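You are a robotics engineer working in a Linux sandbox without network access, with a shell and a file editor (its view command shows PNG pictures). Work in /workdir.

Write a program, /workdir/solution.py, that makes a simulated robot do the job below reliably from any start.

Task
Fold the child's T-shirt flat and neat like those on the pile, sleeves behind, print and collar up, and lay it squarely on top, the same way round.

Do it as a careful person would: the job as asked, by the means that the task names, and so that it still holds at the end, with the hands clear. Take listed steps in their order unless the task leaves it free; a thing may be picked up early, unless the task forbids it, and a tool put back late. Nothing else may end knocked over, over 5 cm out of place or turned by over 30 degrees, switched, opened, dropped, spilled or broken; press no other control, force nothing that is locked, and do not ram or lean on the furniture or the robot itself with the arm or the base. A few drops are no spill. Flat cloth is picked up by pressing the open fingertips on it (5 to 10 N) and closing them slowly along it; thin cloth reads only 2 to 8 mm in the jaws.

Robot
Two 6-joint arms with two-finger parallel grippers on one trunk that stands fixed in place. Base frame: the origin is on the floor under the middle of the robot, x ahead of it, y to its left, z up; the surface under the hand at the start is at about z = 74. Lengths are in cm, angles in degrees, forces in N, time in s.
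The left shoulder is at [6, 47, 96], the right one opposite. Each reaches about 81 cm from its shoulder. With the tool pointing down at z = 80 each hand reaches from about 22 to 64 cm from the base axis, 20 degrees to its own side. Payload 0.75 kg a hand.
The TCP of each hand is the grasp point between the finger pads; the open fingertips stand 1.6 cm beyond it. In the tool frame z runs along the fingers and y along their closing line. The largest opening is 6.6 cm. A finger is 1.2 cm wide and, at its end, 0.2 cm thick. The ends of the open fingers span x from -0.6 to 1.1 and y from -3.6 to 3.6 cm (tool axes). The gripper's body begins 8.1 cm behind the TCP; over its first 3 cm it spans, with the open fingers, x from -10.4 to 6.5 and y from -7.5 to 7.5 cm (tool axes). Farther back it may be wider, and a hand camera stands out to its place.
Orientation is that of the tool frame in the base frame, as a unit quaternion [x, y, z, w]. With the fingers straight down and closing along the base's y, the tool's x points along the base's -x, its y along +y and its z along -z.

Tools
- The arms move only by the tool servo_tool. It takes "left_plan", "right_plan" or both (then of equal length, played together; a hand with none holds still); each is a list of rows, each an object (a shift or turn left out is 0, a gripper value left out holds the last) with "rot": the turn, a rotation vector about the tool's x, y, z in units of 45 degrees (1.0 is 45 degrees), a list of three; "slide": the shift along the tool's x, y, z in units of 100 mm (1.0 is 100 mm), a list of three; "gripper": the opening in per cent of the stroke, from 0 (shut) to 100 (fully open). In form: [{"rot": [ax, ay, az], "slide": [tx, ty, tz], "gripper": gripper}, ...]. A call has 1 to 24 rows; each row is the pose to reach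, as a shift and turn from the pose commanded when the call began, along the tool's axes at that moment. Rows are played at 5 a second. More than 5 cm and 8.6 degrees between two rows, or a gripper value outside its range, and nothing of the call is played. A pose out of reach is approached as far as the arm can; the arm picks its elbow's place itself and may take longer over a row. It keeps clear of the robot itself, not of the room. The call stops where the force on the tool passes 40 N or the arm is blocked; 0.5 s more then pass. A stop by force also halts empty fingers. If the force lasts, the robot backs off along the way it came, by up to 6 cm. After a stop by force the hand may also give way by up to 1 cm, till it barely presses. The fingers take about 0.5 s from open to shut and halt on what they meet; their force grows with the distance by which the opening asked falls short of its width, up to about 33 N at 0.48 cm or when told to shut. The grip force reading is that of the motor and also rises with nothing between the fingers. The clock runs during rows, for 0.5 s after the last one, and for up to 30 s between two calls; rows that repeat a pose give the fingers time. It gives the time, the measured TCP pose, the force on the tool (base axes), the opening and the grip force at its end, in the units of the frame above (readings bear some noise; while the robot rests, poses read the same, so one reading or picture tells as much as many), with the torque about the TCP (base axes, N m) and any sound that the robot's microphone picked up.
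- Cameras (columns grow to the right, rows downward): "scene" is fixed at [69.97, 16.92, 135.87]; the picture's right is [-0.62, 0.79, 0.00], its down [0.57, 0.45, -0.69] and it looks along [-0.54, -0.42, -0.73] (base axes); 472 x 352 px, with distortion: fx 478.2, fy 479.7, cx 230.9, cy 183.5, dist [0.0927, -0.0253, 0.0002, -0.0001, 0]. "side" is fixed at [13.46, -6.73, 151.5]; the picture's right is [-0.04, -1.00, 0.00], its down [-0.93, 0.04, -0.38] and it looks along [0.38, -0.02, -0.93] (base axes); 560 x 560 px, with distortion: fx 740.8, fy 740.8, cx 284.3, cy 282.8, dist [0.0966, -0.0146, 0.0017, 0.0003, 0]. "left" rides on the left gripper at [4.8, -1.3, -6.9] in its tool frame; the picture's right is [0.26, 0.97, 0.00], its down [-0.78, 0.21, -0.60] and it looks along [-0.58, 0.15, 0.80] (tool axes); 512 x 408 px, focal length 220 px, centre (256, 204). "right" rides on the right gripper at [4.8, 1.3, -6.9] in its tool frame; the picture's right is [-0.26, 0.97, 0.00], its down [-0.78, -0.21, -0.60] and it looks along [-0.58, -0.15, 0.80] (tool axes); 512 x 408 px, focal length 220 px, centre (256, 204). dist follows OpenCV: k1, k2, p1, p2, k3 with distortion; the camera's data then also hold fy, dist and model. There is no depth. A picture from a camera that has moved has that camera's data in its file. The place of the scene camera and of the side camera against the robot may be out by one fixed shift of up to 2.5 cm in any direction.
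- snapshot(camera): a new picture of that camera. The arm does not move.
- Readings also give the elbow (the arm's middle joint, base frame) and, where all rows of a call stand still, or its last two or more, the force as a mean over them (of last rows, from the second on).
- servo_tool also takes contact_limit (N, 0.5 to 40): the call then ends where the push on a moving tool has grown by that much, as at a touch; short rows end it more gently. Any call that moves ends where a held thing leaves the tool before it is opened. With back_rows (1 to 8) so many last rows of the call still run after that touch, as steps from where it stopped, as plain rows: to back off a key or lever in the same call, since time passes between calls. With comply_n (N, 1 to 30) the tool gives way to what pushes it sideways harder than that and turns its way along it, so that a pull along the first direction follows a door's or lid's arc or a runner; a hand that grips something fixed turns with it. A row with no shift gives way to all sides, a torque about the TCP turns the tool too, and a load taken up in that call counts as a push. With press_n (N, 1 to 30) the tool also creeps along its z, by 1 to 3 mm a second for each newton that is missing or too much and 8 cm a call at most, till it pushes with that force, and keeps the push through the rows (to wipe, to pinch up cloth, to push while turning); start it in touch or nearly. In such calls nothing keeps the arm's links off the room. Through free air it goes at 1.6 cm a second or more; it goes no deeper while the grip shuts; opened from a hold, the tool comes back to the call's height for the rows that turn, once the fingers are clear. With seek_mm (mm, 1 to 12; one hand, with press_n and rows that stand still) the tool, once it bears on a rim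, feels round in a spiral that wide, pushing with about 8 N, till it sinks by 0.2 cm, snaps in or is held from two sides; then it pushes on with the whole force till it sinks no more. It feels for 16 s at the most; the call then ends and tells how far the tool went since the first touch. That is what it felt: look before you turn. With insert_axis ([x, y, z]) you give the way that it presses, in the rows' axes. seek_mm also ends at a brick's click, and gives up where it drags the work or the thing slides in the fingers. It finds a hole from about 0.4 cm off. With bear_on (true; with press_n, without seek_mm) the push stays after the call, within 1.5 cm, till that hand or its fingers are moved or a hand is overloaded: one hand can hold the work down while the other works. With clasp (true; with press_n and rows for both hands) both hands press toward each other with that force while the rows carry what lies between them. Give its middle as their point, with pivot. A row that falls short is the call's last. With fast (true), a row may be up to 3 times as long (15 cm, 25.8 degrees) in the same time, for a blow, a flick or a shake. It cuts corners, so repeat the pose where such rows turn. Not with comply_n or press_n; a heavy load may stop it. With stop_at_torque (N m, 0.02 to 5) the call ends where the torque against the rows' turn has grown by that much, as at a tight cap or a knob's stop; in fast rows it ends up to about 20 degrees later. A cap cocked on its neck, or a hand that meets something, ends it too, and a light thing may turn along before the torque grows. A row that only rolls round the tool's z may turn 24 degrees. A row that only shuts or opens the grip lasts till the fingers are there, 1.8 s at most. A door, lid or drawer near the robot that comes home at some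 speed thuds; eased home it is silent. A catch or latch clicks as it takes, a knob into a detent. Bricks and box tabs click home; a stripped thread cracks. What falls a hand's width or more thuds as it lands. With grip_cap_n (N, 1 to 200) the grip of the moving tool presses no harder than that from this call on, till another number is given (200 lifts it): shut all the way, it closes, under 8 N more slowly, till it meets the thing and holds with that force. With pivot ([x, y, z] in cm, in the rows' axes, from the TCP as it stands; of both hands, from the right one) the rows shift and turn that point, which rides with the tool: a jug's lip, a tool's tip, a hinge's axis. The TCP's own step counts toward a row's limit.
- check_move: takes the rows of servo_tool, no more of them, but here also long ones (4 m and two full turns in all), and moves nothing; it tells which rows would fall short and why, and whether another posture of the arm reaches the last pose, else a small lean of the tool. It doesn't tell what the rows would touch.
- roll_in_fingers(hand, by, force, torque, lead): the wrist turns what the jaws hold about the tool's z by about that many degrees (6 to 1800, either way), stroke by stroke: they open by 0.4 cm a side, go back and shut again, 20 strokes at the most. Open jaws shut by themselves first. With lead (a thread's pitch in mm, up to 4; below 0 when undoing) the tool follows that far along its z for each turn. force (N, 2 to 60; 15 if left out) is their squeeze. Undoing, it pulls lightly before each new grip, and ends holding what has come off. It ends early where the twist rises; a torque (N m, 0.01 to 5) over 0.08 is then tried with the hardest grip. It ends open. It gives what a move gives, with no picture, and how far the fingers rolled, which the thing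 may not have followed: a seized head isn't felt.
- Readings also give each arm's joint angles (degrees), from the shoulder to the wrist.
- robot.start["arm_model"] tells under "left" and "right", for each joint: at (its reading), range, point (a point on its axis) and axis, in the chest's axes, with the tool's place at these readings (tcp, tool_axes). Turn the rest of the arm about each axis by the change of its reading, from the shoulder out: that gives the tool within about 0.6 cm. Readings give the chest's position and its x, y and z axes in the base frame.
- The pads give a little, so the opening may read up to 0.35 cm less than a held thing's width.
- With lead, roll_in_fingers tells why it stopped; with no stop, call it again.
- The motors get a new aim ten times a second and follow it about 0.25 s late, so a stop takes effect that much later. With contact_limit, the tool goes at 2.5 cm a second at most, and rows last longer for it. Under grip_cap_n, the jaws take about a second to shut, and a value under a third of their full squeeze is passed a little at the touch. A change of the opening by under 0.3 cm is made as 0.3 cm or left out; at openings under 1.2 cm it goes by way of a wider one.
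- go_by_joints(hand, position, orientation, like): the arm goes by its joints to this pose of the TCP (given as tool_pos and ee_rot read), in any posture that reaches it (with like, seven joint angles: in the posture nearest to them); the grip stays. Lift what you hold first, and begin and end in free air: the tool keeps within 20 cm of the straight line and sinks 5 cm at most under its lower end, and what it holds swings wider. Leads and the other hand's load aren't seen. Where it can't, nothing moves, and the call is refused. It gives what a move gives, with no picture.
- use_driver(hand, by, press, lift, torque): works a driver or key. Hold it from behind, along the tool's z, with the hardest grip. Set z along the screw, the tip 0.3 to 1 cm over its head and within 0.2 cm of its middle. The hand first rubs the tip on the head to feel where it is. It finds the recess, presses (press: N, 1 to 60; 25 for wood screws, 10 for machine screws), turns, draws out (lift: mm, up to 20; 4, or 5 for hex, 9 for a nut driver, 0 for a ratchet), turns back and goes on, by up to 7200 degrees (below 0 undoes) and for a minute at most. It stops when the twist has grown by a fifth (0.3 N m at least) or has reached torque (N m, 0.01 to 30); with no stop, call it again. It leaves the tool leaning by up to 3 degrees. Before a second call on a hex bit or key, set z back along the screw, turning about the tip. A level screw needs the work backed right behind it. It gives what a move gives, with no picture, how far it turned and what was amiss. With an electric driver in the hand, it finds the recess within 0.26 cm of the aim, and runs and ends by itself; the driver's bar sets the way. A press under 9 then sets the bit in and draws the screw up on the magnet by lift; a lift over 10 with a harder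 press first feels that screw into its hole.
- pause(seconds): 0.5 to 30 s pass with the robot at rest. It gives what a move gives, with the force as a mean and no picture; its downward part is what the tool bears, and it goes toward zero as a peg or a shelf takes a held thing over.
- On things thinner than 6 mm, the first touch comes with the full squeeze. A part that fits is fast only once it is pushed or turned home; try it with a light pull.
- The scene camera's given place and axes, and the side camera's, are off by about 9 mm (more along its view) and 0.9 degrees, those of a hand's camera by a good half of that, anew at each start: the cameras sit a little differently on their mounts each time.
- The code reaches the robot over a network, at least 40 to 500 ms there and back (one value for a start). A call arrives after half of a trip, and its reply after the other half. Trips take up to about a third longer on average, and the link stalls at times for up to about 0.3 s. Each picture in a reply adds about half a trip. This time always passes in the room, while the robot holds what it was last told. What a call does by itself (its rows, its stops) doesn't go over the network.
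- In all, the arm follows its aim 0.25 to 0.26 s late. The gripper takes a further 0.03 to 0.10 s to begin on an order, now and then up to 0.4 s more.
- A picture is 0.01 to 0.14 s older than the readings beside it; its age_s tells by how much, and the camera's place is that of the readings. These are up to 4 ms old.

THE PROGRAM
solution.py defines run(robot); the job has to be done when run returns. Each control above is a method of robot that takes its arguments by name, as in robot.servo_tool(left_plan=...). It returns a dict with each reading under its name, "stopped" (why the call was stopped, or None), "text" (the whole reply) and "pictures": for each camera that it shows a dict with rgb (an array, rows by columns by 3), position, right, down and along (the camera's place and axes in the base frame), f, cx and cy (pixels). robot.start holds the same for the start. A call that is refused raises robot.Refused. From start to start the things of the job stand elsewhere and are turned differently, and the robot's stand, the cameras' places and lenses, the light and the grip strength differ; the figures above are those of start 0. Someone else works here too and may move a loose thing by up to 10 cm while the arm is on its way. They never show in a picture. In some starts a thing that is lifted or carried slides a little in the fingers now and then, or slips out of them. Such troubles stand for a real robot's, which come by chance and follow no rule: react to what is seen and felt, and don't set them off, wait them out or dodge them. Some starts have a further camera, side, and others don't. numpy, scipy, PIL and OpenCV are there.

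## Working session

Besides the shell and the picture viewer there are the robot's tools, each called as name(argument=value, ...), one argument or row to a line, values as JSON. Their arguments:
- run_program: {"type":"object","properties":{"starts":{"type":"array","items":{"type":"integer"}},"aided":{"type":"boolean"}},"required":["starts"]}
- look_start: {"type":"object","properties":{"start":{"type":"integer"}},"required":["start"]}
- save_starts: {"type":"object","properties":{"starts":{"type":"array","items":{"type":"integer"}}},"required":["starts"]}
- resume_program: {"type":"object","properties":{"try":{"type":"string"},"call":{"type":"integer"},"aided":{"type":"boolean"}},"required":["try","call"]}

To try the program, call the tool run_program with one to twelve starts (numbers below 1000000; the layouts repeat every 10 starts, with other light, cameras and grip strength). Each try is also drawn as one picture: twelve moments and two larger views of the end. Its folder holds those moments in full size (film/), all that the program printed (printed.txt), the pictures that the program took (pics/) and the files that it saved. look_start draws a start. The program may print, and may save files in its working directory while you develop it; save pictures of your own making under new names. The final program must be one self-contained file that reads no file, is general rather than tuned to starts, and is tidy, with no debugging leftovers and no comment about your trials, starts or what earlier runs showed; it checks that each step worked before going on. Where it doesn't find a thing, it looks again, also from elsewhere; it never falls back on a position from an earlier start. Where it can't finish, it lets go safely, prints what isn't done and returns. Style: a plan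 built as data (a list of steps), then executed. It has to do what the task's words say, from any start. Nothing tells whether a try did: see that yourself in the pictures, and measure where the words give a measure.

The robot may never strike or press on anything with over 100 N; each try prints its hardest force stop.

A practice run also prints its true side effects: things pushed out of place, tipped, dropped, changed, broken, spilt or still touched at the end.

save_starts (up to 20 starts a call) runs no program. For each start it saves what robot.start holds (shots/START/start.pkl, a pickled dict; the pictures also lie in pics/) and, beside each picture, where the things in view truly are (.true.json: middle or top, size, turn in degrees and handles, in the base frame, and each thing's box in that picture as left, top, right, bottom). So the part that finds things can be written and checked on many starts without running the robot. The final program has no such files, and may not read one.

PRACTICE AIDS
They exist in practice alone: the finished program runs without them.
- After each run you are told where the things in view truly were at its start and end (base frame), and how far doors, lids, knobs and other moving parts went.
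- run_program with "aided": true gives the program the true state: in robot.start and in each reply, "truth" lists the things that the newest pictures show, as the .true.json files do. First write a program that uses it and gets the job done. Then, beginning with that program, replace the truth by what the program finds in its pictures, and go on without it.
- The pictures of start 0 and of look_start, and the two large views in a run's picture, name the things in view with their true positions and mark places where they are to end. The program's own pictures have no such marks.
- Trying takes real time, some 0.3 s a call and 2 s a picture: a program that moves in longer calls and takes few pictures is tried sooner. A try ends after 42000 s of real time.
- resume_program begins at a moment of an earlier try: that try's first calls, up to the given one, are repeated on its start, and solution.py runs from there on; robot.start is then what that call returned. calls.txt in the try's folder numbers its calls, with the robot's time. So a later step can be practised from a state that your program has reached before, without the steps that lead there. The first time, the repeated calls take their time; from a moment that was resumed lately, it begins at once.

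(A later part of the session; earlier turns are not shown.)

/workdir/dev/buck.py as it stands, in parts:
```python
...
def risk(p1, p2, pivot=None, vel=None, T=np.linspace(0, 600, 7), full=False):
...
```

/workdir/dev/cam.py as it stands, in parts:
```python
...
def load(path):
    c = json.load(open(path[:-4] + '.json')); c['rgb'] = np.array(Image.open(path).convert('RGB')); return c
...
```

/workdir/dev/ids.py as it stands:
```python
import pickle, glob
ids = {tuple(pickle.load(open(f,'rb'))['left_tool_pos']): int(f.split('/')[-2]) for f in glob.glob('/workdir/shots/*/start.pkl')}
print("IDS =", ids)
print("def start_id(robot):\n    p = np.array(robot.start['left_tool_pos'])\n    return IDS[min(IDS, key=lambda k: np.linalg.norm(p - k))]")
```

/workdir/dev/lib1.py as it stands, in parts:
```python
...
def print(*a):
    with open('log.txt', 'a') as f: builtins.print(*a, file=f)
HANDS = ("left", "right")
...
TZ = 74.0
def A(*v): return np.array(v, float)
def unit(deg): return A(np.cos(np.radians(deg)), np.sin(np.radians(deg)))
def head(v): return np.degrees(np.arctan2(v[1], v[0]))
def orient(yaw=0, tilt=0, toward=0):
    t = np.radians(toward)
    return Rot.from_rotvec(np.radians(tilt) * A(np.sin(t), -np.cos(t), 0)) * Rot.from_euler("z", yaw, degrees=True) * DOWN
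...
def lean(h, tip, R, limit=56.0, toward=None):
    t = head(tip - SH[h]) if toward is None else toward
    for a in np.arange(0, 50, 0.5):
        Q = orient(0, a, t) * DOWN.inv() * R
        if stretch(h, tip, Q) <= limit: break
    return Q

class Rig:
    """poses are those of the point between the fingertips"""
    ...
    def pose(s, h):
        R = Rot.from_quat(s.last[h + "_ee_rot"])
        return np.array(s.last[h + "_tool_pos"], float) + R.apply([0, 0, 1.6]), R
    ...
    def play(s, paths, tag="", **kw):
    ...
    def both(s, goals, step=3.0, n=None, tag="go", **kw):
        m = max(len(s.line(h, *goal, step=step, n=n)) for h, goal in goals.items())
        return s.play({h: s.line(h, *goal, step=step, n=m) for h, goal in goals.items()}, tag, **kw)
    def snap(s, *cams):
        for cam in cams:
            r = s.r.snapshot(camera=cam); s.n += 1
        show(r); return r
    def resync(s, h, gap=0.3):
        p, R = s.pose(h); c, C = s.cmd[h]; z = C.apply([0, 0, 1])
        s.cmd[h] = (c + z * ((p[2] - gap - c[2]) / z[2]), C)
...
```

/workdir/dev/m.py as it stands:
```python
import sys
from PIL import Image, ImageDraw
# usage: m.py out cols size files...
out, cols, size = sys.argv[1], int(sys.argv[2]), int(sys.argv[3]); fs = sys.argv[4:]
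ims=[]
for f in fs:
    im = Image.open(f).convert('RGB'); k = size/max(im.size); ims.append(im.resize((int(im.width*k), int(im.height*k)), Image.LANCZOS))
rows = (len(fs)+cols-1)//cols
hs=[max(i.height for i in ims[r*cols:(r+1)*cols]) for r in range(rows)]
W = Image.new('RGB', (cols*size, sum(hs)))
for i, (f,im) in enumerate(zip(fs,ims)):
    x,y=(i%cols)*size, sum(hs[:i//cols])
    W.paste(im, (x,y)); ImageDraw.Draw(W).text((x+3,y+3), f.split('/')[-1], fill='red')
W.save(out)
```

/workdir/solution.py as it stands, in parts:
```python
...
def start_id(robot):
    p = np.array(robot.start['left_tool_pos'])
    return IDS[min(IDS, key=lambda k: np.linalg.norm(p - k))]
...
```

```bash
cd /workdir/dev; cat > buck2.py <<'E'
from buck import *
for p1 in [(31,20), (32.5,22), (35,18), (37,14), (38,10)]:
    for p2 in [(3,-14), (6,-14), (9,-14), (3,-8)]:
        print(p1, p2)
        for b in (12, 6, 0, -6):
            print('   b', b, ' '.join(f"{a}:{risk(p1, p2, (a, b), T=[3000])[0]:5.1f}" for a in (-10, 5, 12, 17, 22, 27, 32)))
E
python3 buck2.py
```

```text
(31, 20) (3, -14)
   b 12 -10:  9.7 5: 12.3 12: 14.1 17: 17.1 22: 19.9 27: 22.1 32: 22.6
   b 6 -10:  7.9 5:  9.7 12: 11.2 17: 13.7 22: 16.8 27: 18.6 32: 18.6
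   b 0 -10:  8.5 5:  8.8 12:  7.7 17:  8.8 22: 11.5 27: 12.7 32: 13.2
   b -6 -10:  9.4 5: 10.7 12:  8.9 17:  7.1 22:  5.3 27:  7.1 32:  8.5
(31, 20) (6, -14)
   b 12 -10:  9.7 5: 12.3 12: 13.9 17: 15.7 22: 18.6 27: 20.7 32: 21.1
   b 6 -10:  7.9 5:  9.7 12: 11.2 17: 12.7 22: 15.3 27: 17.3 32: 17.6
   b 0 -10:  8.5 5:  9.2 12:  7.9 17:  9.3 22: 11.2 27: 12.2 32: 13.1
   b -6 -10:  9.6 5: 11.7 12: 10.3 17:  8.5 22:  6.6 27:  6.9 32:  8.5
(31, 20) (9, -14)
   b 12 -10:  9.7 5: 12.3 12: 13.9 17: 15.7 22: 17.7 27: 19.5 32: 20.4
   b 6 -10:  7.9 5:  9.7 12: 11.4 17: 13.5 22: 15.5 27: 16.8 32: 17.4
   b 0 -10:  8.9 5:  9.7 12:  9.7 17: 10.2 22: 12.0 27: 12.9 32: 13.0
   b -6 -10: 10.9 5: 12.8 12: 12.2 17: 11.1 22:  9.5 27:  7.8 32:  8.3
(31, 20) (3, -8)
   b 12 -10:  9.7 5: 15.8 12: 21.1 17: 24.9 22: 28.3 27: 30.4 32: 30.7
   b 6 -10:  7.9 5: 10.9 12: 16.7 17: 21.0 22: 24.5 27: 26.5 32: 26.5
   b 0 -10:  8.5 5:  9.2 12: 10.5 17: 14.7 22: 17.9 27: 19.5 32: 19.4
   b -6 -10:  8.7 5:  9.2 12:  8.4 17:  7.4 22:  8.0 27: 10.2 32: 12.1
(32.5, 22) (3, -14)
   b 12 -10:  7.9 5: 10.8 12: 13.6 17: 16.8 22: 19.8 27: 22.3 32: 23.3
   b 6 -10:  7.9 5:  8.1 12: 10.9 17: 13.2 22: 16.2 27: 18.4 32: 18.8
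   b 0 -10:  8.5 5:  8.8 12:  7.3 17:  9.5 22: 11.5 27: 12.6 32: 13.2
   b -6 -10:  9.4 5: 10.7 12:  8.9 17:  7.1 22:  5.5 27:  7.1 32:  8.5
(32.5, 22) (6, -14)
   b 12 -10:  7.9 5: 11.1 12: 13.8 17: 15.8 22: 17.9 27: 20.3 32: 21.3
   b 6 -10:  7.9 5:  8.6 12: 11.3 17: 13.5 22: 15.7 27: 17.1 32: 17.4
   b 0 -10:  8.5 5:  9.2 12:  7.9 17:  9.8 22: 11.8 27: 13.0 32: 13.2
   b -6 -10:  9.9 5: 11.7 12: 10.3 17:  8.5 22:  6.6 27:  6.9 32:  8.5
(32.5, 22) (9, -14)
   b 12 -10:  7.9 5: 10.8 12: 13.3 17: 15.4 22: 17.5 27: 19.3 32: 20.3
   b 6 -10:  7.9 5:  8.1 12: 10.2 17: 12.4 22: 14.7 27: 16.6 32: 17.4
   b 0 -10:  9.3 5:  9.7 12:  9.5 17:  8.7 22: 10.4 27: 12.0 32: 13.0
   b -6 -10: 11.2 5: 12.8 12: 12.0 17: 10.9 22:  9.3 27:  7.6 32:  8.3
(32.5, 22) (3, -8)
   b 12 -10:  7.9 5: 15.7 12: 21.1 17: 25.1 22: 28.7 27: 31.2 32: 31.9
   b 6 -10:  7.9 5: 10.3 12: 16.1 17: 20.6 22: 24.4 27: 26.8 32: 27.3
   b 0 -10:  8.5 5:  9.1 12:  9.5 17: 13.9 22: 17.4 27: 19.5 32: 19.9
   b -6 -10:  8.7 5:  9.2 12:  8.3 17:  7.3 22:  7.6 27: 10.2 32: 12.1
(35, 18) (3, -14)
   b 12 -10:  7.8 5: 10.2 12: 12.4 17: 14.0 22: 15.8 27: 17.3 32: 18.2
   b 6 -10:  9.1 5:  8.4 12: 10.4 17: 12.3 22: 14.4 27: 16.1 32: 16.9
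   b 0 -10: 10.1 5: 11.1 12: 10.6 17:  9.5 22: 11.6 27: 13.2 32: 13.9
   b -6 -10: 10.8 5: 12.3 12: 11.6 17: 10.4 22:  9.0 27:  8.3 32:  9.0
(35, 18) (6, -14)
   b 12 -10:  7.8 5: 10.8 12: 12.9 17: 14.6 22: 16.3 27: 17.8 32: 18.7
   b 6 -10:  9.2 5:  8.7 12: 11.0 17: 12.8 22: 14.8 27: 16.6 32: 17.5
   b 0 -10: 10.9 5: 10.8 12: 10.0 17:  9.8 22: 11.9 27: 13.6 32: 14.4
   b -6 -10: 12.3 5: 12.8 12: 11.9 17: 10.4 22:  8.6 27:  8.7 32:  9.4
(35, 18) (9, -14)
   b 12 -10:  7.9 5: 11.3 12: 13.5 17: 15.2 22: 16.9 27: 18.4 32: 19.3
   b 6 -10: 10.0 5:  9.3 12: 11.5 17: 13.4 22: 15.4 27: 17.1 32: 18.2
   b 0 -10: 12.2 5: 11.3 12: 11.1 17: 10.3 22: 12.4 27: 14.3 32: 15.1
   b -6 -10: 13.9 5: 13.7 12: 13.3 17: 12.2 22: 10.6 27:  9.3 32: 10.0
(35, 18) (3, -8)
   b 12 -10:  7.8 5: 11.3 12: 15.0 17: 17.7 22: 20.2 27: 22.2 32: 23.2
   b 6 -10:  9.1 5:  8.5 12: 12.7 17: 15.8 22: 18.6 27: 20.6 32: 21.5
   b 0 -10: 10.0 5:  9.5 12:  9.0 17: 12.2 22: 15.0 27: 16.8 32: 17.6
   b -6 -10: 10.1 5:  9.9 12:  8.7 17:  7.6 22:  8.7 27: 10.6 32: 12.1
(37, 14) (3, -14)
   b 12 -10:  9.2 5:  7.9 12:  9.6 17: 11.2 22: 12.8 27: 14.5 32: 15.9
   b 6 -10: 10.4 5:  9.4 12:  8.3 17:  9.0 22: 10.9 27: 12.8 32: 14.6
   b 0 -10: 11.3 5: 12.1 12: 11.3 17: 10.1 22:  8.4 27: 10.7 32: 12.3
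   b -6 -10: 12.5 5: 13.5 12: 12.7 17: 11.3 22:  9.7 27:  7.9 32:  8.5
(37, 14) (6, -14)
   b 12 -10:  9.2 5:  7.9 12:  9.6 17: 11.2 22: 12.8 27: 14.5 32: 15.9
   b 6 -10: 10.7 5:  9.4 12:  8.1 17:  9.0 22: 10.9 27: 12.8 32: 14.6
   b 0 -10: 12.4 5: 12.6 12: 11.8 17: 10.2 22:  8.4 27: 10.7 32: 12.3
   b -6 -10: 13.6 5: 14.9 12: 13.9 17: 12.2 22: 10.2 27:  8.1 32:  8.5
(37, 14) (9, -14)
   b 12 -10:  9.5 5:  7.9 12:  9.6 17: 11.2 22: 12.8 27: 14.5 32: 15.9
   b 6 -10: 11.9 5:  9.4 12:  8.8 17:  9.0 22: 10.9 27: 12.8 32: 14.6
   b 0 -10: 13.9 5: 13.5 12: 13.3 17: 12.0 22: 10.0 27: 10.4 32: 12.2
   b -6 -10: 15.4 5: 16.2 12: 15.9 17: 14.4 22: 12.4 27: 10.1 32:  8.3
(37, 14) (3, -8)
   b 12 -10:  9.2 5:  7.9 12: 10.8 17: 13.6 22: 16.2 27: 18.5 32: 20.2
   b 6 -10: 10.3 5:  9.4 12:  8.6 17: 11.8 22: 14.9 27: 17.5 32: 19.4
   b 0 -10: 11.0 5: 11.3 12:  9.9 17:  9.0 22: 12.3 27: 15.0 32: 16.8
   b -6 -10: 11.4 5: 11.8 12: 10.4 17:  8.9 22:  7.5 27: 10.2 32: 12.1
(38, 10) (3, -14)
   b 12 -10: 12.3 5:  9.9 12:  8.5 17:  9.1 22: 10.6 27: 12.3 32: 13.9
   b 6 -10: 13.3 5: 13.2 12: 11.7 17:  9.7 22: 10.2 27: 11.7 32: 13.3
   b 0 -10: 15.1 5: 16.3 12: 14.8 17: 13.0 22: 10.7 27: 10.9 32: 12.0
   b -6 -10: 16.9 5: 18.1 12: 16.5 17: 14.7 22: 12.4 27:  9.9 32:  9.2
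(38, 10) (6, -14)
   b 12 -10: 12.3 5:  9.9 12:  8.5 17:  9.8 22: 11.2 27: 12.4 32: 13.9
   b 6 -10: 13.3 5: 13.2 12: 12.1 17: 11.1 22: 11.0 27: 12.5 32: 13.5
   b 0 -10: 15.1 5: 16.4 12: 16.6 17: 15.5 22: 13.4 27: 11.6 32: 12.8
   b -6 -10: 17.2 5: 18.8 12: 18.8 17: 17.5 22: 15.4 27: 12.9 32: 10.3
(38, 10) (9, -14)
   b 12 -10: 13.9 5:  9.9 12:  9.1 17: 10.6 22: 12.0 27: 13.2 32: 14.0
   b 6 -10: 15.8 5: 13.2 12: 11.9 17: 10.6 22: 11.8 27: 13.3 32: 14.4
   b 0 -10: 17.3 5: 17.6 12: 17.4 17: 15.9 22: 13.5 27: 12.5 32: 13.7
   b -6 -10: 18.3 5: 20.9 12: 20.6 17: 18.9 22: 16.4 27: 13.5 32: 11.0
(38, 10) (3, -8)
   b 12 -10: 12.3 5:  9.9 12:  8.5 17: 10.8 22: 12.9 27: 14.6 32: 15.7
   b 6 -10: 13.2 5: 13.2 12: 11.7 17: 10.3 22: 12.8 27: 14.8 32: 16.1
   b 0 -10: 14.6 5: 15.5 12: 14.0 17: 11.9 22: 11.5 27: 13.6 32: 14.8
   b -6 -10: 15.7 5: 16.2 12: 14.5 17: 12.7 22: 10.3 27: 10.1 32: 11.9
```

```bash
cd /workdir; cat dev/e4.py; python3 dev/m.py v/a.png 6 260 $(ls runs/005_start2/pics/*left.png runs/005_start2/pics/*right.png | head -36)
```

```text
def run(robot):
    g = Rig(robot); rng = np.random.default_rng(start_id(robot)); data = []
    hem, u, v = shirt_frame(robot.start["truth"]); c = hem + 22 * u
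    def keep(h):
        pic = robot.snapshot(camera=h)["pictures"][h]
        data.append(dict(hand=h, pic=pic, q=g.last[h + "_joint angles"], pos=g.last[h + "_tool_pos"], rot=g.last[h + "_ee_rot"], cmd=(g.cmd[h][0], g.cmd[h][1].as_quat()), width=g.last[h + "_grip_width"], force=g.last[h + "_force"]))
    for h, o, sgn in (("left", "right", 1), ("right", "left", -1)):
        g.go(o, [30, -sgn * 50, 100], orient(0), step=4.5)
        k = 0
        while k < 16:
            tip = A(rng.uniform(28, 64), sgn * rng.uniform(-12, 38), rng.uniform(84, 112) if k % 2 else rng.uniform(82, 92))
            yaw = head(c - tip[:2]) + rng.uniform(-50, 50)
            if abs(yaw + sgn * 30) > 130: continue
            R = lean(h, tip, orient(yaw, rng.uniform(-25, 5), yaw))
            if stretch(h, tip, R) > 56.5 or R.apply([0, 0, 1])[2] > -0.8: continue
            cam = tip + R.apply([4.8, 0, -8.5]); look = R.apply([-0.4, 0, 0.92]); d = A(*c, 74) - cam
            if look @ d / np.linalg.norm(d) < 0.82: continue
            g.go(h, tip, R, 100 if k % 4 else 0, step=4.5); keep(h); k += 1
    pickle.dump(dict(data=data, start={k: v for k, v in robot.start.items()}), open("cal.pkl", "wb"))
```

View /workdir/v/a.png

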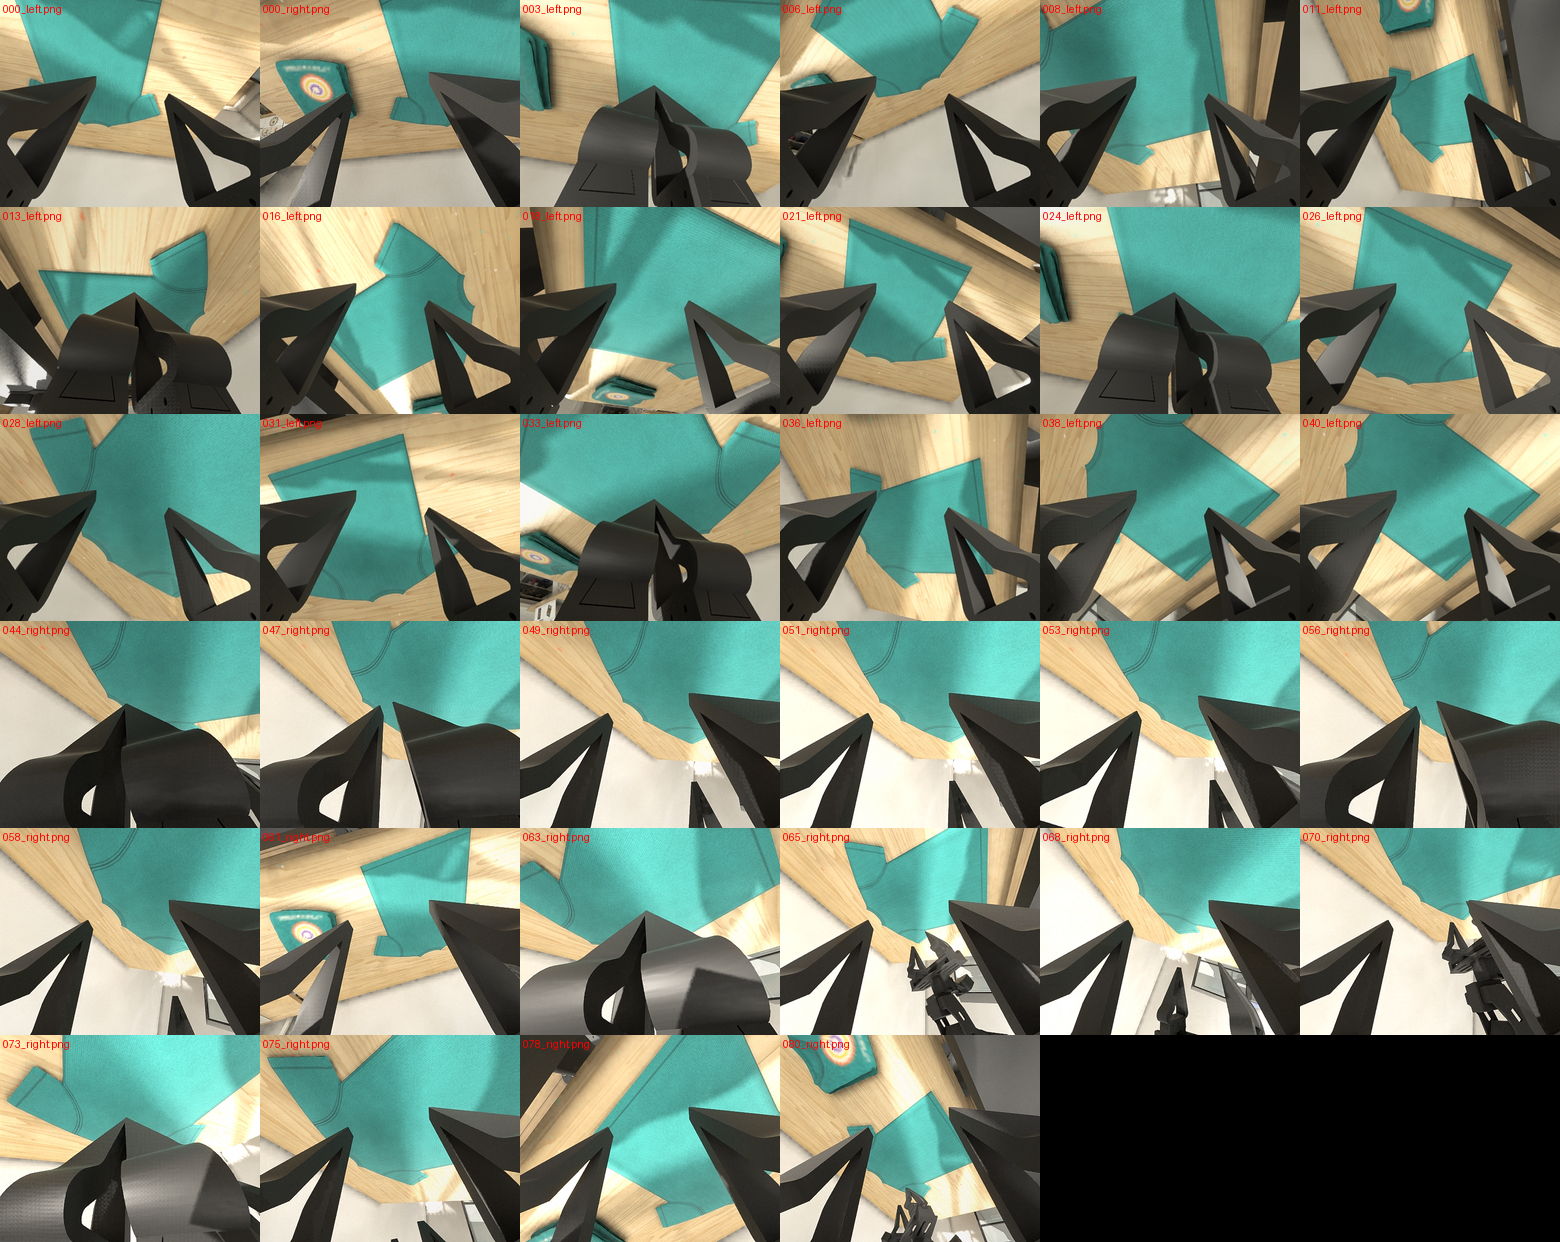

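```bash
cd /workdir/dev; cat > e5.py <<'E'
DATA = []
def frame_of(truth, mode):
    t = [x for x in truth if 'own_corners' in x][0]; c = np.array(t['own_corners'])[:, :2]; neck = np.array(t['neck'][:2])
    if mode == "flat":
        hem = (c[0] + c[1]) / 2; yaw = head(neck - hem)
    else:
        yaw = head(neck - c[0]) - head(A(42.5, 16.65)); hem = c[0] + 16.65 * unit(yaw + 90)
    return hem + 22.5 * unit(yaw), yaw
def P(fr, a, b, z=TZ): return A(*(fr[0] + (a - 22.5) * unit(fr[1]) + b * unit(fr[1] + 90)), z)
def keep(g, h, tag):
    pic = g.r.snapshot(camera=h)["pictures"][h]; g.n += 1
    DATA.append(dict(tag=tag, hand=h, pic=pic, q=g.last[h + "_joint angles"], pos=g.last[h + "_tool_pos"], rot=g.last[h + "_ee_rot"], width=g.last[h + "_grip_width"]))
def fix(g):
    for h in HANDS:
        p, R = g.pose(h); c, C = g.cmd[h]; z = C.apply([0, 0, 1]); g.cmd[h] = (c + z * ((p - c) @ z), C)
def look(g, x, tag, y=(24, -10)):
    g.both({h: (A(x, yy, 98), lean(h, A(x, yy, 98), orient(0)), 100) for h, yy in zip(HANDS, y)}, step=4.8, tag="look")
    for h in HANDS: keep(g, h, tag)
    g.both({"left": (A(30, 42, 96), orient(0)), "right": (A(30, -34, 96), orient(0))}, step=4.8, tag="clear")
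    fix(g); r = g.snap("side"); DATA[-1]["truth"] = r["truth"]
    pickle.dump(dict(data=DATA, start=g.r.start), open("data.pkl", "wb"))
    return r["truth"]
def steer(g, goals, tag="steer"):
    """move by the measured error"""
    g.both({h: (g.cmd[h][0] + p - g.pose(h)[0],) for h, p in goals.items()}, step=1.0, tag=tag)
def land(g, spots):
    g.both({h: (p + A(0, 0, 6), R, o) for h, (p, R, o) in spots.items()}, step=4.8, tag="over")
    g.both({h: (p + A(0, 0, 1.8),) for h, (p, R, o) in spots.items()}, step=2.5, tag="above")
    steer(g, {h: p + A(0, 0, 0.3) for h, (p, R, o) in spots.items()}, "down")
def slide(g, f0, f1, pts, V, rows, yaw0):
    def at(h, t):
        fr = (f0[0] + (f1[0] - f0[0]) * np.minimum(1, t * V.get("lead", A(1, 1))), f0[1] + (f1[1] - f0[1]) * t)
        tip = P(fr, *pts[h]); return tip, lean(h, tip, orient(fr[1] + yaw0), 57)
    land(g, {h: (*at(h, 0), 0) for h in HANDS})
    off = {h: g.cmd[h][0] - at(h, 0)[0] for h in HANDS}; paths = {}
    for h, o in zip(HANDS, HANDS[::-1]):
        paths[h] = [(*g.cmd[h], 0)] * 3
        for t in np.linspace(0, 1, rows + 1):
            p, R = at(h, t); e = p - at(o, t)[0]
            paths[h].append((p + off[h] + e / np.linalg.norm(e) * V["spread"] * (0.5 + 0.5 * t), R, 0))
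    g.play(paths, "slide", press_n=4)
    for h in HANDS: g.resync(h)
    g.snap("side")
    g.both({h: (g.cmd[h][0] + A(0, 0, 5),) for h in HANDS}, step=2.5, tag="off")
def fold(g, jobs, V, rows):
    """jobs: hand -> (inner point, inward heading, end point, travel heading, yaw, yaw change, height)"""
    w = V["open"] * 0.066
    land(g, {h: (p - A(*unit(n), 0) * w / 2, lean(h, p - A(*unit(n), 0) * w / 2, orient(yaw), 58.5), V["open"]) for h, (p, n, e, m, yaw, dy, k) in jobs.items()})
    paths = {}
    for h, (p, n, *_) in jobs.items():
        c, C = g.cmd[h]; paths[h] = [(c, C, V["open"])] * 3 + [(c + A(*unit(n), 0) * w / 2 * (1 - o / V["open"]), C, o) for o in (*np.linspace(V["open"], 21, 5)[1:], 0, 0)]
    g.play(paths, "pinch", press_n=6)
    for h in jobs: g.resync(h); keep(g, h, "pinched")
    paths = {}
    for h, (p, n, e, m, yaw, dy, k) in jobs.items():
        c, C = g.cmd[h]; paths[h] = []; d = np.linalg.norm(e - p) / 2
        for t in np.linspace(0, 1, rows + 1)[1:]:
            s = (1 - np.cos(np.pi * t)) / 2; q = c + (e - c) * s + A(0, 0, k * d * np.sin(np.pi * t))
            paths[h].append((q, lean(h, q, orient(yaw + dy * s), 57.5), 0))
    half = rows // 2
    g.play({h: v[:half] for h, v in paths.items()}, "arc1"); g.snap("side", "scene")
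    g.play({h: v[half:] for h, v in paths.items()}, "arc2")
    steer(g, {h: j[2] for h, j in jobs.items()})
    for h in jobs: keep(g, h, "laid")
    paths = {}
    for h, (p, n, e, m, *_) in jobs.items():
        c, C = g.cmd[h]; f = A(*unit(m), 0); o = 45; c1 = c + f * o * 0.033
        paths[h] = [(c + f * o * 0.033 * t, C, o * t) for t in (0.5, 1, 1)] + [(c1 + f * V["brush"] * t + A(0, 0, 0.4 * t), C, o) for t in (0.33, 0.67, 1)] + [(c1 + f * V["brush"] + A(0, 0, z), C, o) for z in (2, 4, 7)]
    g.play(paths, "release")
def side_fold(g, fr, s, V):
    """s = +1 near (left) side, -1 far side"""
    p0, p1 = P(fr, 0, s * V["w0"] + s * .25), P(fr, 42, s * V["w1"] + s * .25); e = (p1 - p0) / np.linalg.norm(p1 - p0)
    mirror = lambda p, z: 2 * (p0 + e * ((p - p0) @ e)) - p + A(0, 0, z)
    n = fr[1] - s * 90; tw = s * V["twist"]; ins = V["inside"]
    pl = P(fr, V["cuff"], s * (20.25 + (V["cuff"] - 24.8) * 0.61)) + A(*unit(n + tw), 0) * ins; pr = P(fr, 1.8, s * (16.65 - ins))
    z = V["z"] + (0.4 if s < 0 else 0)
    fold(g, {"left": (pl, n + tw, mirror(pl, z + (0.3 if s < 0 else 0)), n - tw, fr[1] - 180 + tw, -2 * tw, V["k"]), "right": (pr, n, mirror(pr, z), n, fr[1] - 180, 0, V["k"])}, V, 16)
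BASE = dict(spread=1.0, open=65, inside=2.5, cuff=31.5, twist=0, k=0.7, z=1.2, brush=3, w0=7.6, w1=9.3, half="A")
VAR = {0: dict(half="B", w0=8.6), 1: dict(twist=25), 2: dict(k=0.5, brush=1.0), 3: dict(k=0.9, cuff=32.5, spread=2.0), 4: dict(inside=1.6, open=55, spread=0.5),
       5: dict(half="B", twist=25, z=0.8, w0=8.6), 8: dict(inside=3.2, open=80, z=1.8), 9: dict(half="B", cuff=30, inside=2.0, w0=8.6)}
def run(robot):
    g = Rig(robot); V = {**BASE, **VAR[start_id(robot)]}; print(V)
    fr = frame_of(robot.start["truth"], "flat")
    slide(g, fr, (A(47.5, 11), 75), {"left": (36.5, 14), "right": (6.5, -13.5)}, {**V, "lead": A(2.5, 1.5)}, 20, -15)
    fr = frame_of(look(g, 38, "turned"), "flat"); print(fr)
    side_fold(g, fr, 1, V)
    fr = frame_of(look(g, 42, "fold1"), "half"); print(fr)
    f1 = (A(34, 16 if V["half"] == "A" else 10), 90)
    slide(g, fr, f1, {"left": (36, 6), "right": (4, 5)}, {**V, "spread": V["spread"] / 2}, 9, -90)
    fr = frame_of(look(g, 34, "dragged"), "half"); print(fr)
    side_fold(g, fr, -1, V)
    look(g, 30, "fold2")
    ins = V["inside"]
    if V["half"] == "A": job = (P(fr, ins, 0), fr[1], P(fr, 43.5 - ins, 0, TZ + 2.4), fr[1], fr[1] - 90, 0, 0.75)
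    else: job = (P(fr, 40.5, 0), fr[1] + 180, P(fr, 3.5, 0, TZ + 2.2), fr[1] + 180, fr[1] - 90, 0, 0.75)
    fold(g, {"left": job}, V, 20)
    look(g, 30, "half")
E
(cat lib1.py; python3 ids.py; cat e5.py) > ../solution.py
cat > fake.py <<'E'
"""kinematic stand-in: checks row limits, reach and the wrist roll"""
import sys, pickle, json, os, numpy as np, importlib.util
from scipy.spatial.transform import Rotation as Rot
class Fake:
    class Refused(Exception): pass
    def __init__(s, k):
        s.start = pickle.load(open(f'/workdir/shots/{k}/start.pkl', 'rb')); s.start['truth'] = json.load(open(f'/workdir/shots/{k}/pics/000_side.true.json'))['things']
        s.st = dict(s.start); s.t = 0; s.truth = s.start['truth']
    def snapshot(s, camera): return dict(pictures=s.start['pictures'], truth=s.truth)
    def servo_tool(s, **kw):
        for h, sg in (('left', 1), ('right', -1)):
            rows = kw.get(h + '_plan')
            if not rows: continue
            assert len(rows) <= 24
            p0 = np.array(s.st[h + '_tool_pos']); R0 = Rot.from_quat(s.st[h + '_ee_rot']); pp, RR = p0, R0
            for r in rows:
                p = p0 + R0.apply(np.array(r['slide']) * 10); R = R0 * Rot.from_rotvec(np.array(r['rot']) * 45, degrees=True)
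                d, a = np.linalg.norm(p - pp), np.degrees((R * RR.inv()).magnitude()); pp, RR = p, R
                if d > 5 or a > 8.6: print('  ROW TOO LONG', h, round(d, 1), round(a, 1), np.round(p))
                w = p - R.apply([0, 0, 20]) - [6, 47 * sg, 96]
                if np.linalg.norm(w) > 59: print('  FAR', h, np.round(p), round(np.linalg.norm(w), 1))
                x = R.apply([-1, 0, 0]); roll = (np.degrees(np.arctan2(x[1], x[0]) - np.arctan2(w[1], w[0])) + 180) % 360 - 180
                if abs(roll) > 165: print('  ROLL', h, np.round(p), round(roll))
            s.st[h + '_tool_pos'] = p.tolist(); s.st[h + '_ee_rot'] = R.as_quat().tolist(); n = len(rows)
        s.t += n * .2 + .7; s.st.update(time_s=round(s.t, 1), stopped=None, text=''); return dict(s.st)
if __name__ == '__main__':
    os.makedirs('/tmp/f', exist_ok=True); os.chdir('/tmp/f')
    sp = importlib.util.spec_from_file_location('sol', '/workdir/solution.py'); m = importlib.util.module_from_spec(sp); sp.loader.exec_module(m)
    for k in map(int, sys.argv[1:]):
        if os.path.exists('log.txt'): os.remove('log.txt')
        f = Fake(k); o = m.slide; fo = m.frame_of; cur = []
        def slide(g, f0, f1, *a): o(g, f0, f1, *a); cur.append(f1)
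        m.slide = slide; m.frame_of = lambda t, mode: cur[-1] if cur else fo(t, mode)
        print('start', k); m.run(f); print('  time', round(f.t)); m.slide = o; m.frame_of = fo
E
python3 fake.py 0 1 2 3 4 5 8 9
```

```text
start 0
  ROLL right [26. -5. 82.] -169
  ROLL right [26. -5. 80.] -169
  ROLL right [26. -5. 77.] -169
  ROLL right [26. -5. 77.] -169
  ROLL right [26. -5. 76.] -169
  ROLL right [26. -5. 76.] -169
  ROLL right [26. -5. 76.] -169
  ROLL right [26. -5. 76.] -169
  ROLL right [27. -5. 76.] -169
  ROLL right [27. -5. 76.] -168
  ROLL right [27. -5. 76.] -168
  ROLL right [28. -5. 76.] -167
  ROLL right [28. -5. 76.] -167
  ROLL right [28. -5. 76.] -167
  ROLL right [29. -5. 77.] -167
  ROLL right [29. -5. 77.] -166
  ROLL right [29. -6. 78.] -166
  FAR left [57. 18. 81.] 59.0
  FAR left [57. 18. 84.] 59.3
  FAR left [ 34. -11.  78.] 59.6
  FAR left [ 34. -12.  78.] 60.5
  FAR left [ 34. -13.  78.] 61.4
  FAR left [ 34. -13.  80.] 61.5
  FAR left [ 34. -13.  82.] 61.6
  FAR left [ 34. -13.  85.] 62.0
  time 89
start 1
  ROLL right [26. -5. 82.] -169
  ROLL right [26. -5. 80.] -169
  ROLL right [26. -5. 77.] -169
  ROLL right [26. -5. 77.] -169
  ROLL right [26. -5. 76.] -169
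  ROLL right [26. -5. 76.] -169
  ROLL right [26. -5. 76.] -169
  ROLL right [26. -5. 76.] -169
  ROLL right [27. -5. 76.] -169
  ROLL right [27. -5. 76.] -168
  ROLL right [27. -5. 76.] -168
  ROLL right [28. -5. 76.] -167
  ROLL right [28. -5. 76.] -167
  ROLL right [28. -5. 76.] -167
  ROLL right [29. -5. 77.] -167
  ROLL right [29. -5. 78.] -166
  ROLL right [29. -6. 78.] -165
  FAR left [57. 18. 77.] 59.1
  FAR left [57. 18. 79.] 59.1
  FAR left [57. 18. 81.] 59.2
  FAR left [57. 18. 84.] 59.6
  time 91
start 2
  ROLL right [26. -5. 82.] -169
  ROLL right [26. -5. 80.] -169
  ROLL right [26. -5. 77.] -169
  ROLL right [26. -5. 77.] -169
  ROLL right [26. -5. 76.] -169
  ROLL right [26. -5. 76.] -169
  ROLL right [26. -5. 76.] -169
  ROLL right [26. -5. 76.] -169
  ROLL right [27. -5. 76.] -169
  ROLL right [27. -5. 76.] -168
  ROLL right [27. -5. 76.] -168
  ROLL right [28. -5. 76.] -167
  ROLL right [28. -5. 76.] -167
  ROLL right [28. -5. 76.] -167
  ROLL right [29. -5. 77.] -167
  ROLL right [29. -5. 77.] -166
  ROLL right [29. -6. 78.] -165
  time 90
start 3
  ROLL right [26. -5. 82.] -169
  ROLL right [26. -5. 80.] -169
  ROLL right [26. -5. 77.] -169
  ROLL right [26. -5. 77.] -169
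  ROLL right [26. -5. 76.] -169
  ROLL right [26. -5. 76.] -169
  ROLL right [26. -5. 76.] -169
  ROLL right [26. -5. 76.] -169
  ROLL right [27. -5. 76.] -169
  ROLL right [27. -5. 76.] -168
  ROLL right [27. -5. 76.] -168
  ROLL right [28. -5. 76.] -167
  ROLL right [28. -5. 76.] -167
  ROLL right [28. -5. 76.] -167
  ROLL right [29. -5. 77.] -167
  ROLL right [29. -5. 78.] -166
  ROLL right [29. -6. 79.] -165
  FAR left [59. 19. 77.] 59.4
  FAR left [59. 19. 79.] 59.5
  FAR left [59. 19. 81.] 59.6
  FAR left [59. 19. 84.] 59.9
  time 90
start 4
  ROLL right [26. -5. 82.] -170
  ROLL right [26. -5. 80.] -170
  ROLL right [26. -5. 77.] -170
  ROLL right [26. -5. 77.] -170
  ROLL right [26. -5. 76.] -170
  ROLL right [26. -5. 76.] -170
  ROLL right [26. -5. 76.] -170
  ROLL right [26. -5. 76.] -170
  ROLL right [26. -5. 76.] -170
  ROLL right [26. -5. 76.] -169
  ROLL right [27. -5. 76.] -169
  ROLL right [27. -5. 76.] -169
  ROLL right [28. -5. 76.] -168
  ROLL right [28. -5. 76.] -168
  ROLL right [28. -5. 77.] -168
  ROLL right [28. -5. 78.] -167
  ROLL right [29. -5. 79.] -166
  ROLL right [30. -6. 80.] -165
  FAR left [58. 19. 77.] 59.0
  FAR left [59. 18. 77.] 60.0
  FAR left [59. 18. 79.] 60.0
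  FAR left [59. 18. 81.] 60.2
  FAR left [59. 18. 84.] 60.5
  FAR left [58. 19. 85.] 59.4
  time 90
start 5
  ROLL right [26. -5. 82.] -169
  ROLL right [26. -5. 80.] -169
  ROLL right [26. -5. 77.] -169
  ROLL right [26. -5. 77.] -169
  ROLL right [26. -5. 76.] -169
  ROLL right [26. -5. 76.] -169
  ROLL right [26. -5. 76.] -169
  ROLL right [26. -5. 76.] -169
  ROLL right [27. -5. 76.] -169
  ROLL right [27. -5. 76.] -168
  ROLL right [27. -5. 76.] -168
  ROLL right [28. -5. 76.] -167
  ROLL right [28. -5. 76.] -167
  ROLL right [28. -5. 76.] -167
  ROLL right [29. -5. 77.] -167
  ROLL right [29. -5. 77.] -166
  ROLL right [29. -6. 78.] -166
  FAR left [57. 17. 83.] 59.3
  FAR left [ 34. -11.  78.] 59.6
  FAR left [ 34. -12.  78.] 60.5
  FAR left [ 34. -13.  78.] 61.4
  FAR left [ 34. -13.  80.] 61.5
  FAR left [ 34. -13.  82.] 61.6
  FAR left [ 34. -13.  85.] 62.0
  time 91
start 8
  ROLL right [27. -5. 82.] -169
  ROLL right [27. -5. 80.] -169
  ROLL right [27. -5. 77.] -169
  ROLL right [27. -5. 77.] -169
  ROLL right [27. -5. 76.] -169
  ROLL right [27. -5. 76.] -169
  ROLL right [27. -5. 76.] -169
  ROLL right [27. -5. 76.] -169
  ROLL right [27. -5. 76.] -168
  ROLL right [28. -5. 76.] -168
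  ROLL right [28. -5. 76.] -167
  ROLL right [28. -5. 76.] -167
  ROLL right [29. -6. 76.] -166
  ROLL right [29. -6. 76.] -166
  ROLL right [29. -6. 77.] -166
  ROLL right [30. -6. 77.] -165
  FAR left [57. 19. 84.] 59.1
  time 90
start 9
  ROLL right [26. -5. 82.] -170
  ROLL right [26. -5. 80.] -170
  ROLL right [26. -5. 77.] -170
  ROLL right [26. -5. 77.] -170
  ROLL right [26. -5. 76.] -170
  ROLL right [26. -5. 76.] -170
  ROLL right [26. -5. 76.] -170
  ROLL right [26. -5. 76.] -170
  ROLL right [26. -5. 76.] -169
  ROLL right [27. -5. 76.] -169
  ROLL right [27. -5. 76.] -169
  ROLL right [27. -5. 76.] -168
  ROLL right [28. -5. 76.] -167
  ROLL right [28. -5. 76.] -167
  ROLL right [28. -5. 77.] -167
  ROLL right [28. -5. 77.] -167
  ROLL right [29. -5. 78.] -166
  ROLL right [30. -6. 79.] -165
  FAR left [57. 17. 81.] 59.1
  FAR left [57. 17. 84.] 59.4
  FAR left [ 34. -11.  78.] 59.6
  FAR left [ 34. -12.  78.] 60.5
  FAR left [ 34. -13.  78.] 61.4
  FAR left [ 34. -13.  80.] 61.5
  FAR left [ 34. -13.  82.] 61.6
  FAR left [ 34. -13.  85.] 62.0
  time 89
```

```bash
cd /workdir/dev; python3 - <<'E'
s = open('e5.py').read()
s = s.replace("fr[1] - 180 + tw, -2 * tw", "fr[1] + tw, -2 * tw").replace("n, fr[1] - 180, 0, V", "n, fr[1], 0, V")
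s = s.replace('''    g.play(paths, "release")''', '''    g.play({h: [(p, lean(h, p, R, 58), o) for p, R, o in v] for h, v in paths.items()}, "release")''')
s = s.replace("else 10), 90)", "else 13), 90)")
open('e5.py', 'w').write(s)
E
(cat lib1.py; python3 ids.py; cat e5.py) > ../solution.py; python3 fake.py 0 1 2 3 4 5 8 9
```

```text
start 0
  time 87
start 1
  time 90
start 2
  time 89
start 3
  time 88
start 4
  time 88
start 5
  ROLL left [27. 22. 78.] 166
  ROLL left [27. 22. 79.] 166
  ROLL left [27. 22. 81.] 166
  ROLL left [27. 22. 84.] 166
  time 89
start 8
  time 89
start 9
  time 87
```

run_program(
  starts=[0,1,2,3,4,5,8,9],
  aided=true,
)

```text
start 0: the program ran to its end; ended at 92 s after 77 calls; force stops 0; side effects: none; picture: runs/006_start0/film.png
truly, at the start (base frame, cm): teal class t-shirt middle [42.6, -0.9, 74.2], its own corners (two of the hem, then the upper outer ends) [[20.0, -18.2, 74.2], [19.0, 15.1, 74.2], [53.3, 24.7, 74.3], [54.8, -25.8, 74.3]], the middle of its top edge [62.9, -0.3, 74.2], 100% lying open; folded class t-shirt middle [41.8, -45.9, 77.1], turned -74.0 degrees; folded class t-shirt middle [42.8, -44.7, 75.0], turned -77.0 degrees
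truly, at the end (base frame, cm): teal class t-shirt middle [35.8, 4.9, 75.7], its own corners (two of the hem, then the upper outer ends) [[43.2, -8.1, 74.8], [28.2, -8.8, 74.6], [40.2, 8.2, 75.8], [32.0, 7.9, 74.8]], the middle of its top edge [36.2, -4.9, 74.7], 29% lying open; folded class t-shirt middle [41.8, -45.9, 77.1], turned -74.0 degrees; folded class t-shirt middle [42.8, -44.7, 75.0], turned -77.0 degrees

start 1: the program ran to its end; ended at 98 s after 77 calls; force stops 0; side effects: none; picture: runs/006_start1/film.png
truly, at the start (base frame, cm): teal class t-shirt middle [42.3, 14.7, 74.2], its own corners (two of the hem, then the upper outer ends) [[19.4, -2.3, 74.2], [18.9, 31.0, 74.2], [53.3, 40.1, 74.2], [54.2, -10.3, 74.3]], the middle of its top edge [62.6, 15.0, 74.2], 100% lying open; folded class t-shirt middle [45.2, -32.6, 77.1], turned -118.0 degrees; folded class t-shirt middle [46.1, -32.3, 75.0], turned -121.0 degrees
truly, at the end (base frame, cm): teal class t-shirt middle [34.5, 23.2, 75.5], its own corners (two of the hem, then the upper outer ends) [[33.5, 25.1, 78.4], [33.5, 29.3, 77.2], [42.1, 26.4, 75.2], [28.4, 27.5, 75.3]], the middle of its top edge [36.1, 34.6, 74.2], 25% lying open; folded class t-shirt middle [45.2, -32.6, 77.1], turned -118.0 degrees; folded class t-shirt middle [46.1, -32.3, 75.0], turned -121.0 degrees

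start 2: the program ran to its end; ended at 103 s after 77 calls; force stops 0; side effects: none; picture: runs/006_start2/film.png
truly, at the start (base frame, cm): teal class t-shirt middle [48.4, 10.5, 74.2], its own corners (two of the hem, then the upper outer ends) [[26.3, -7.4, 74.2], [24.3, 25.8, 74.2], [58.4, 36.4, 74.3], [61.3, -14.0, 74.3]], the middle of its top edge [68.7, 11.7, 74.2], 100% lying open; folded class t-shirt middle [43.3, -32.3, 77.1], turned -106.0 degrees; folded class t-shirt middle [44.3, -32.2, 75.0], turned -109.0 degrees
truly, at the end (base frame, cm): teal class t-shirt middle [34.8, 23.0, 75.5], its own corners (two of the hem, then the upper outer ends) [[32.4, 20.1, 77.4], [29.6, 30.5, 75.0], [36.5, 28.6, 75.2], [29.9, 27.6, 75.2]], the middle of its top edge [35.2, 35.4, 74.2], 27% lying open; folded class t-shirt middle [43.3, -32.3, 77.1], turned -106.0 degrees; folded class t-shirt middle [44.3, -32.2, 75.0], turned -109.0 degrees

start 3: the program ran to its end; ended at 125 s after 77 calls; force stops 0; side effects: none; picture: runs/006_start3/film.png
truly, at the start (base frame, cm): teal class t-shirt middle [45.1, 9.2, 74.2], its own corners (two of the hem, then the upper outer ends) [[24.0, -10.0, 74.2], [20.2, 23.1, 74.2], [53.7, 35.5, 74.3], [59.3, -14.6, 74.3]], the middle of its top edge [65.3, 11.4, 74.2], 100% lying open; folded class t-shirt middle [41.5, -40.5, 77.1], turned -104.0 degrees; folded class t-shirt middle [42.5, -40.6, 75.0], turned -107.0 degrees
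truly, at the end (base frame, cm): teal class t-shirt middle [33.1, 22.0, 75.6], its own corners (two of the hem, then the upper outer ends) [[38.2, 23.1, 77.3], [30.6, 29.6, 77.2], [40.0, 26.2, 75.5], [24.4, 25.3, 75.2]], the middle of its top edge [35.7, 34.3, 74.2], 25% lying open; folded class t-shirt middle [41.5, -40.5, 77.1], turned -104.0 degrees; folded class t-shirt middle [42.5, -40.6, 75.0], turned -107.0 degrees

start 4: the program ran to its end; ended at 96 s after 77 calls; force stops 0; side effects: none; picture: runs/006_start4/film.png
truly, at the start (base frame, cm): teal class t-shirt middle [47.2, 14.1, 74.2], its own corners (two of the hem, then the upper outer ends) [[27.6, -6.6, 74.2], [21.3, 26.1, 74.2], [53.7, 41.1, 74.3], [63.2, -8.5, 74.3]], the middle of its top edge [67.1, 18.0, 74.2], 100% lying open; folded class t-shirt middle [48.2, -34.6, 77.1], turned -62.0 degrees; folded class t-shirt middle [48.8, -34.2, 75.0], turned -65.0 degrees
truly, at the end (base frame, cm): teal class t-shirt middle [35.1, 14.5, 74.7], its own corners (two of the hem, then the upper outer ends) [[36.3, -8.5, 74.8], [34.7, -7.4, 75.1], [40.1, 26.5, 75.8], [30.1, 24.5, 76.6]], the middle of its top edge [35.7, 34.3, 74.2], 47% lying open; folded class t-shirt middle [48.2, -34.6, 77.1], turned -62.0 degrees; folded class t-shirt middle [48.8, -34.2, 75.0], turned -65.0 degrees

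start 5: the program ran to its end; ended at 89 s after 77 calls; force stops 0; side effects: none; picture: runs/006_start5/film.png
truly, at the start (base frame, cm): teal class t-shirt middle [43.8, -12.1, 74.2], its own corners (two of the hem, then the upper outer ends) [[22.1, -30.6, 74.2], [19.4, 2.5, 74.2], [53.2, 13.9, 74.3], [57.3, -36.4, 74.3]], the middle of its top edge [64.0, -10.5, 74.2], 100% lying open
truly, at the end (base frame, cm): teal class t-shirt middle [34.8, 4.1, 75.7], its own corners (two of the hem, then the upper outer ends) [[37.8, -9.8, 74.7], [32.7, -9.0, 75.7], [39.6, 4.6, 75.9], [30.2, 8.3, 74.9]], the middle of its top edge [35.2, -6.1, 74.9], 26% lying open; folded class t-shirt middle [51.1, -56.3, 77.1], turned -106.0 degrees; folded class t-shirt middle [52.1, -56.2, 75.0], turned -108.0 degrees

start 8: the program ran to its end; ended at 92 s after 77 calls; force stops 0; side effects: none; picture: runs/006_start8/film.png
truly, at the start (base frame, cm): teal class t-shirt middle [48.7, 9.4, 74.2], its own corners (two of the hem, then the upper outer ends) [[22.2, -1.1, 74.2], [30.2, 31.2, 74.2], [65.9, 31.2, 74.3], [53.8, -17.8, 74.3]], the middle of its top edge [68.4, 4.6, 74.2], 100% lying open; folded class t-shirt middle [42.3, -28.5, 77.1], turned -91.0 degrees; folded class t-shirt middle [43.3, -28.3, 75.0], turned -94.0 degrees
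truly, at the end (base frame, cm): teal class t-shirt middle [36.7, 21.7, 75.5], its own corners (two of the hem, then the upper outer ends) [[47.6, 19.7, 74.7], [34.7, 34.0, 74.9], [37.6, 25.8, 75.2], [29.1, 25.3, 76.8]], the middle of its top edge [35.2, 34.6, 74.2], 29% lying open; folded class t-shirt middle [42.3, -28.5, 77.1], turned -91.0 degrees; folded class t-shirt middle [43.3, -28.3, 75.0], turned -94.0 degrees

start 9: the program ran to its end; ended at 103 s after 77 calls; force stops 0; side effects: none; picture: runs/006_start9/film.png
truly, at the start (base frame, cm): teal class t-shirt middle [43.3, 3.6, 74.2], its own corners (two of the hem, then the upper outer ends) [[20.5, -13.4, 74.2], [19.9, 19.9, 74.2], [54.4, 29.0, 74.3], [55.2, -21.4, 74.3]], the middle of its top edge [63.6, 4.0, 74.2], 100% lying open; folded class t-shirt middle [39.6, -35.3, 77.1], turned -72.0 degrees; folded class t-shirt middle [40.5, -34.2, 75.0], turned -75.0 degrees
truly, at the end (base frame, cm): teal class t-shirt middle [35.8, 2.8, 75.5], its own corners (two of the hem, then the upper outer ends) [[42.2, -10.0, 74.6], [28.1, -9.1, 74.7], [37.9, 3.4, 75.3], [33.3, 7.0, 74.5]], the middle of its top edge [35.6, -6.1, 74.7], 29% lying open; folded class t-shirt middle [39.6, -35.3, 77.1], turned -72.0 degrees; folded class t-shirt middle [40.5, -34.2, 75.0], turned -75.0 degrees
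```

```bash
cd /workdir; ls runs/006_start0/pics | grep png | tr '\n' ' '; f=""; for s in 0 1 2 3; do f="$f $(ls runs/006_start$s/pics/*side.png | sed -n '3p;4p;5p;7p;9p;11p')"; done; python3 dev/m.py v/a.png 6 320 $f;  f=""; for s in 4 5 8 9; do f="$f $(ls runs/006_start$s/pics/*side.png | sed -n '3p;4p;5p;7p;9p;11p')"; done; python3 dev/m.py v/b.png 6 320 $f
```

```text
000_left.png 000_right.png 000_scene.png 000_side.png 006_side.png 009_left.png 010_right.png 013_side.png 019_left.png 020_right.png 023_side.png 024_scene.png 027_left.png 028_right.png 032_left.png 033_right.png 035_side.png 042_side.png 045_left.png 046_right.png 048_side.png 055_left.png 056_right.png 058_side.png 060_scene.png 063_left.png 064_right.png 068_left.png 069_right.png 072_side.png 078_left.png 080_side.png 081_scene.png 084_left.png 088_left.png 089_right.png 091_side.png 
```

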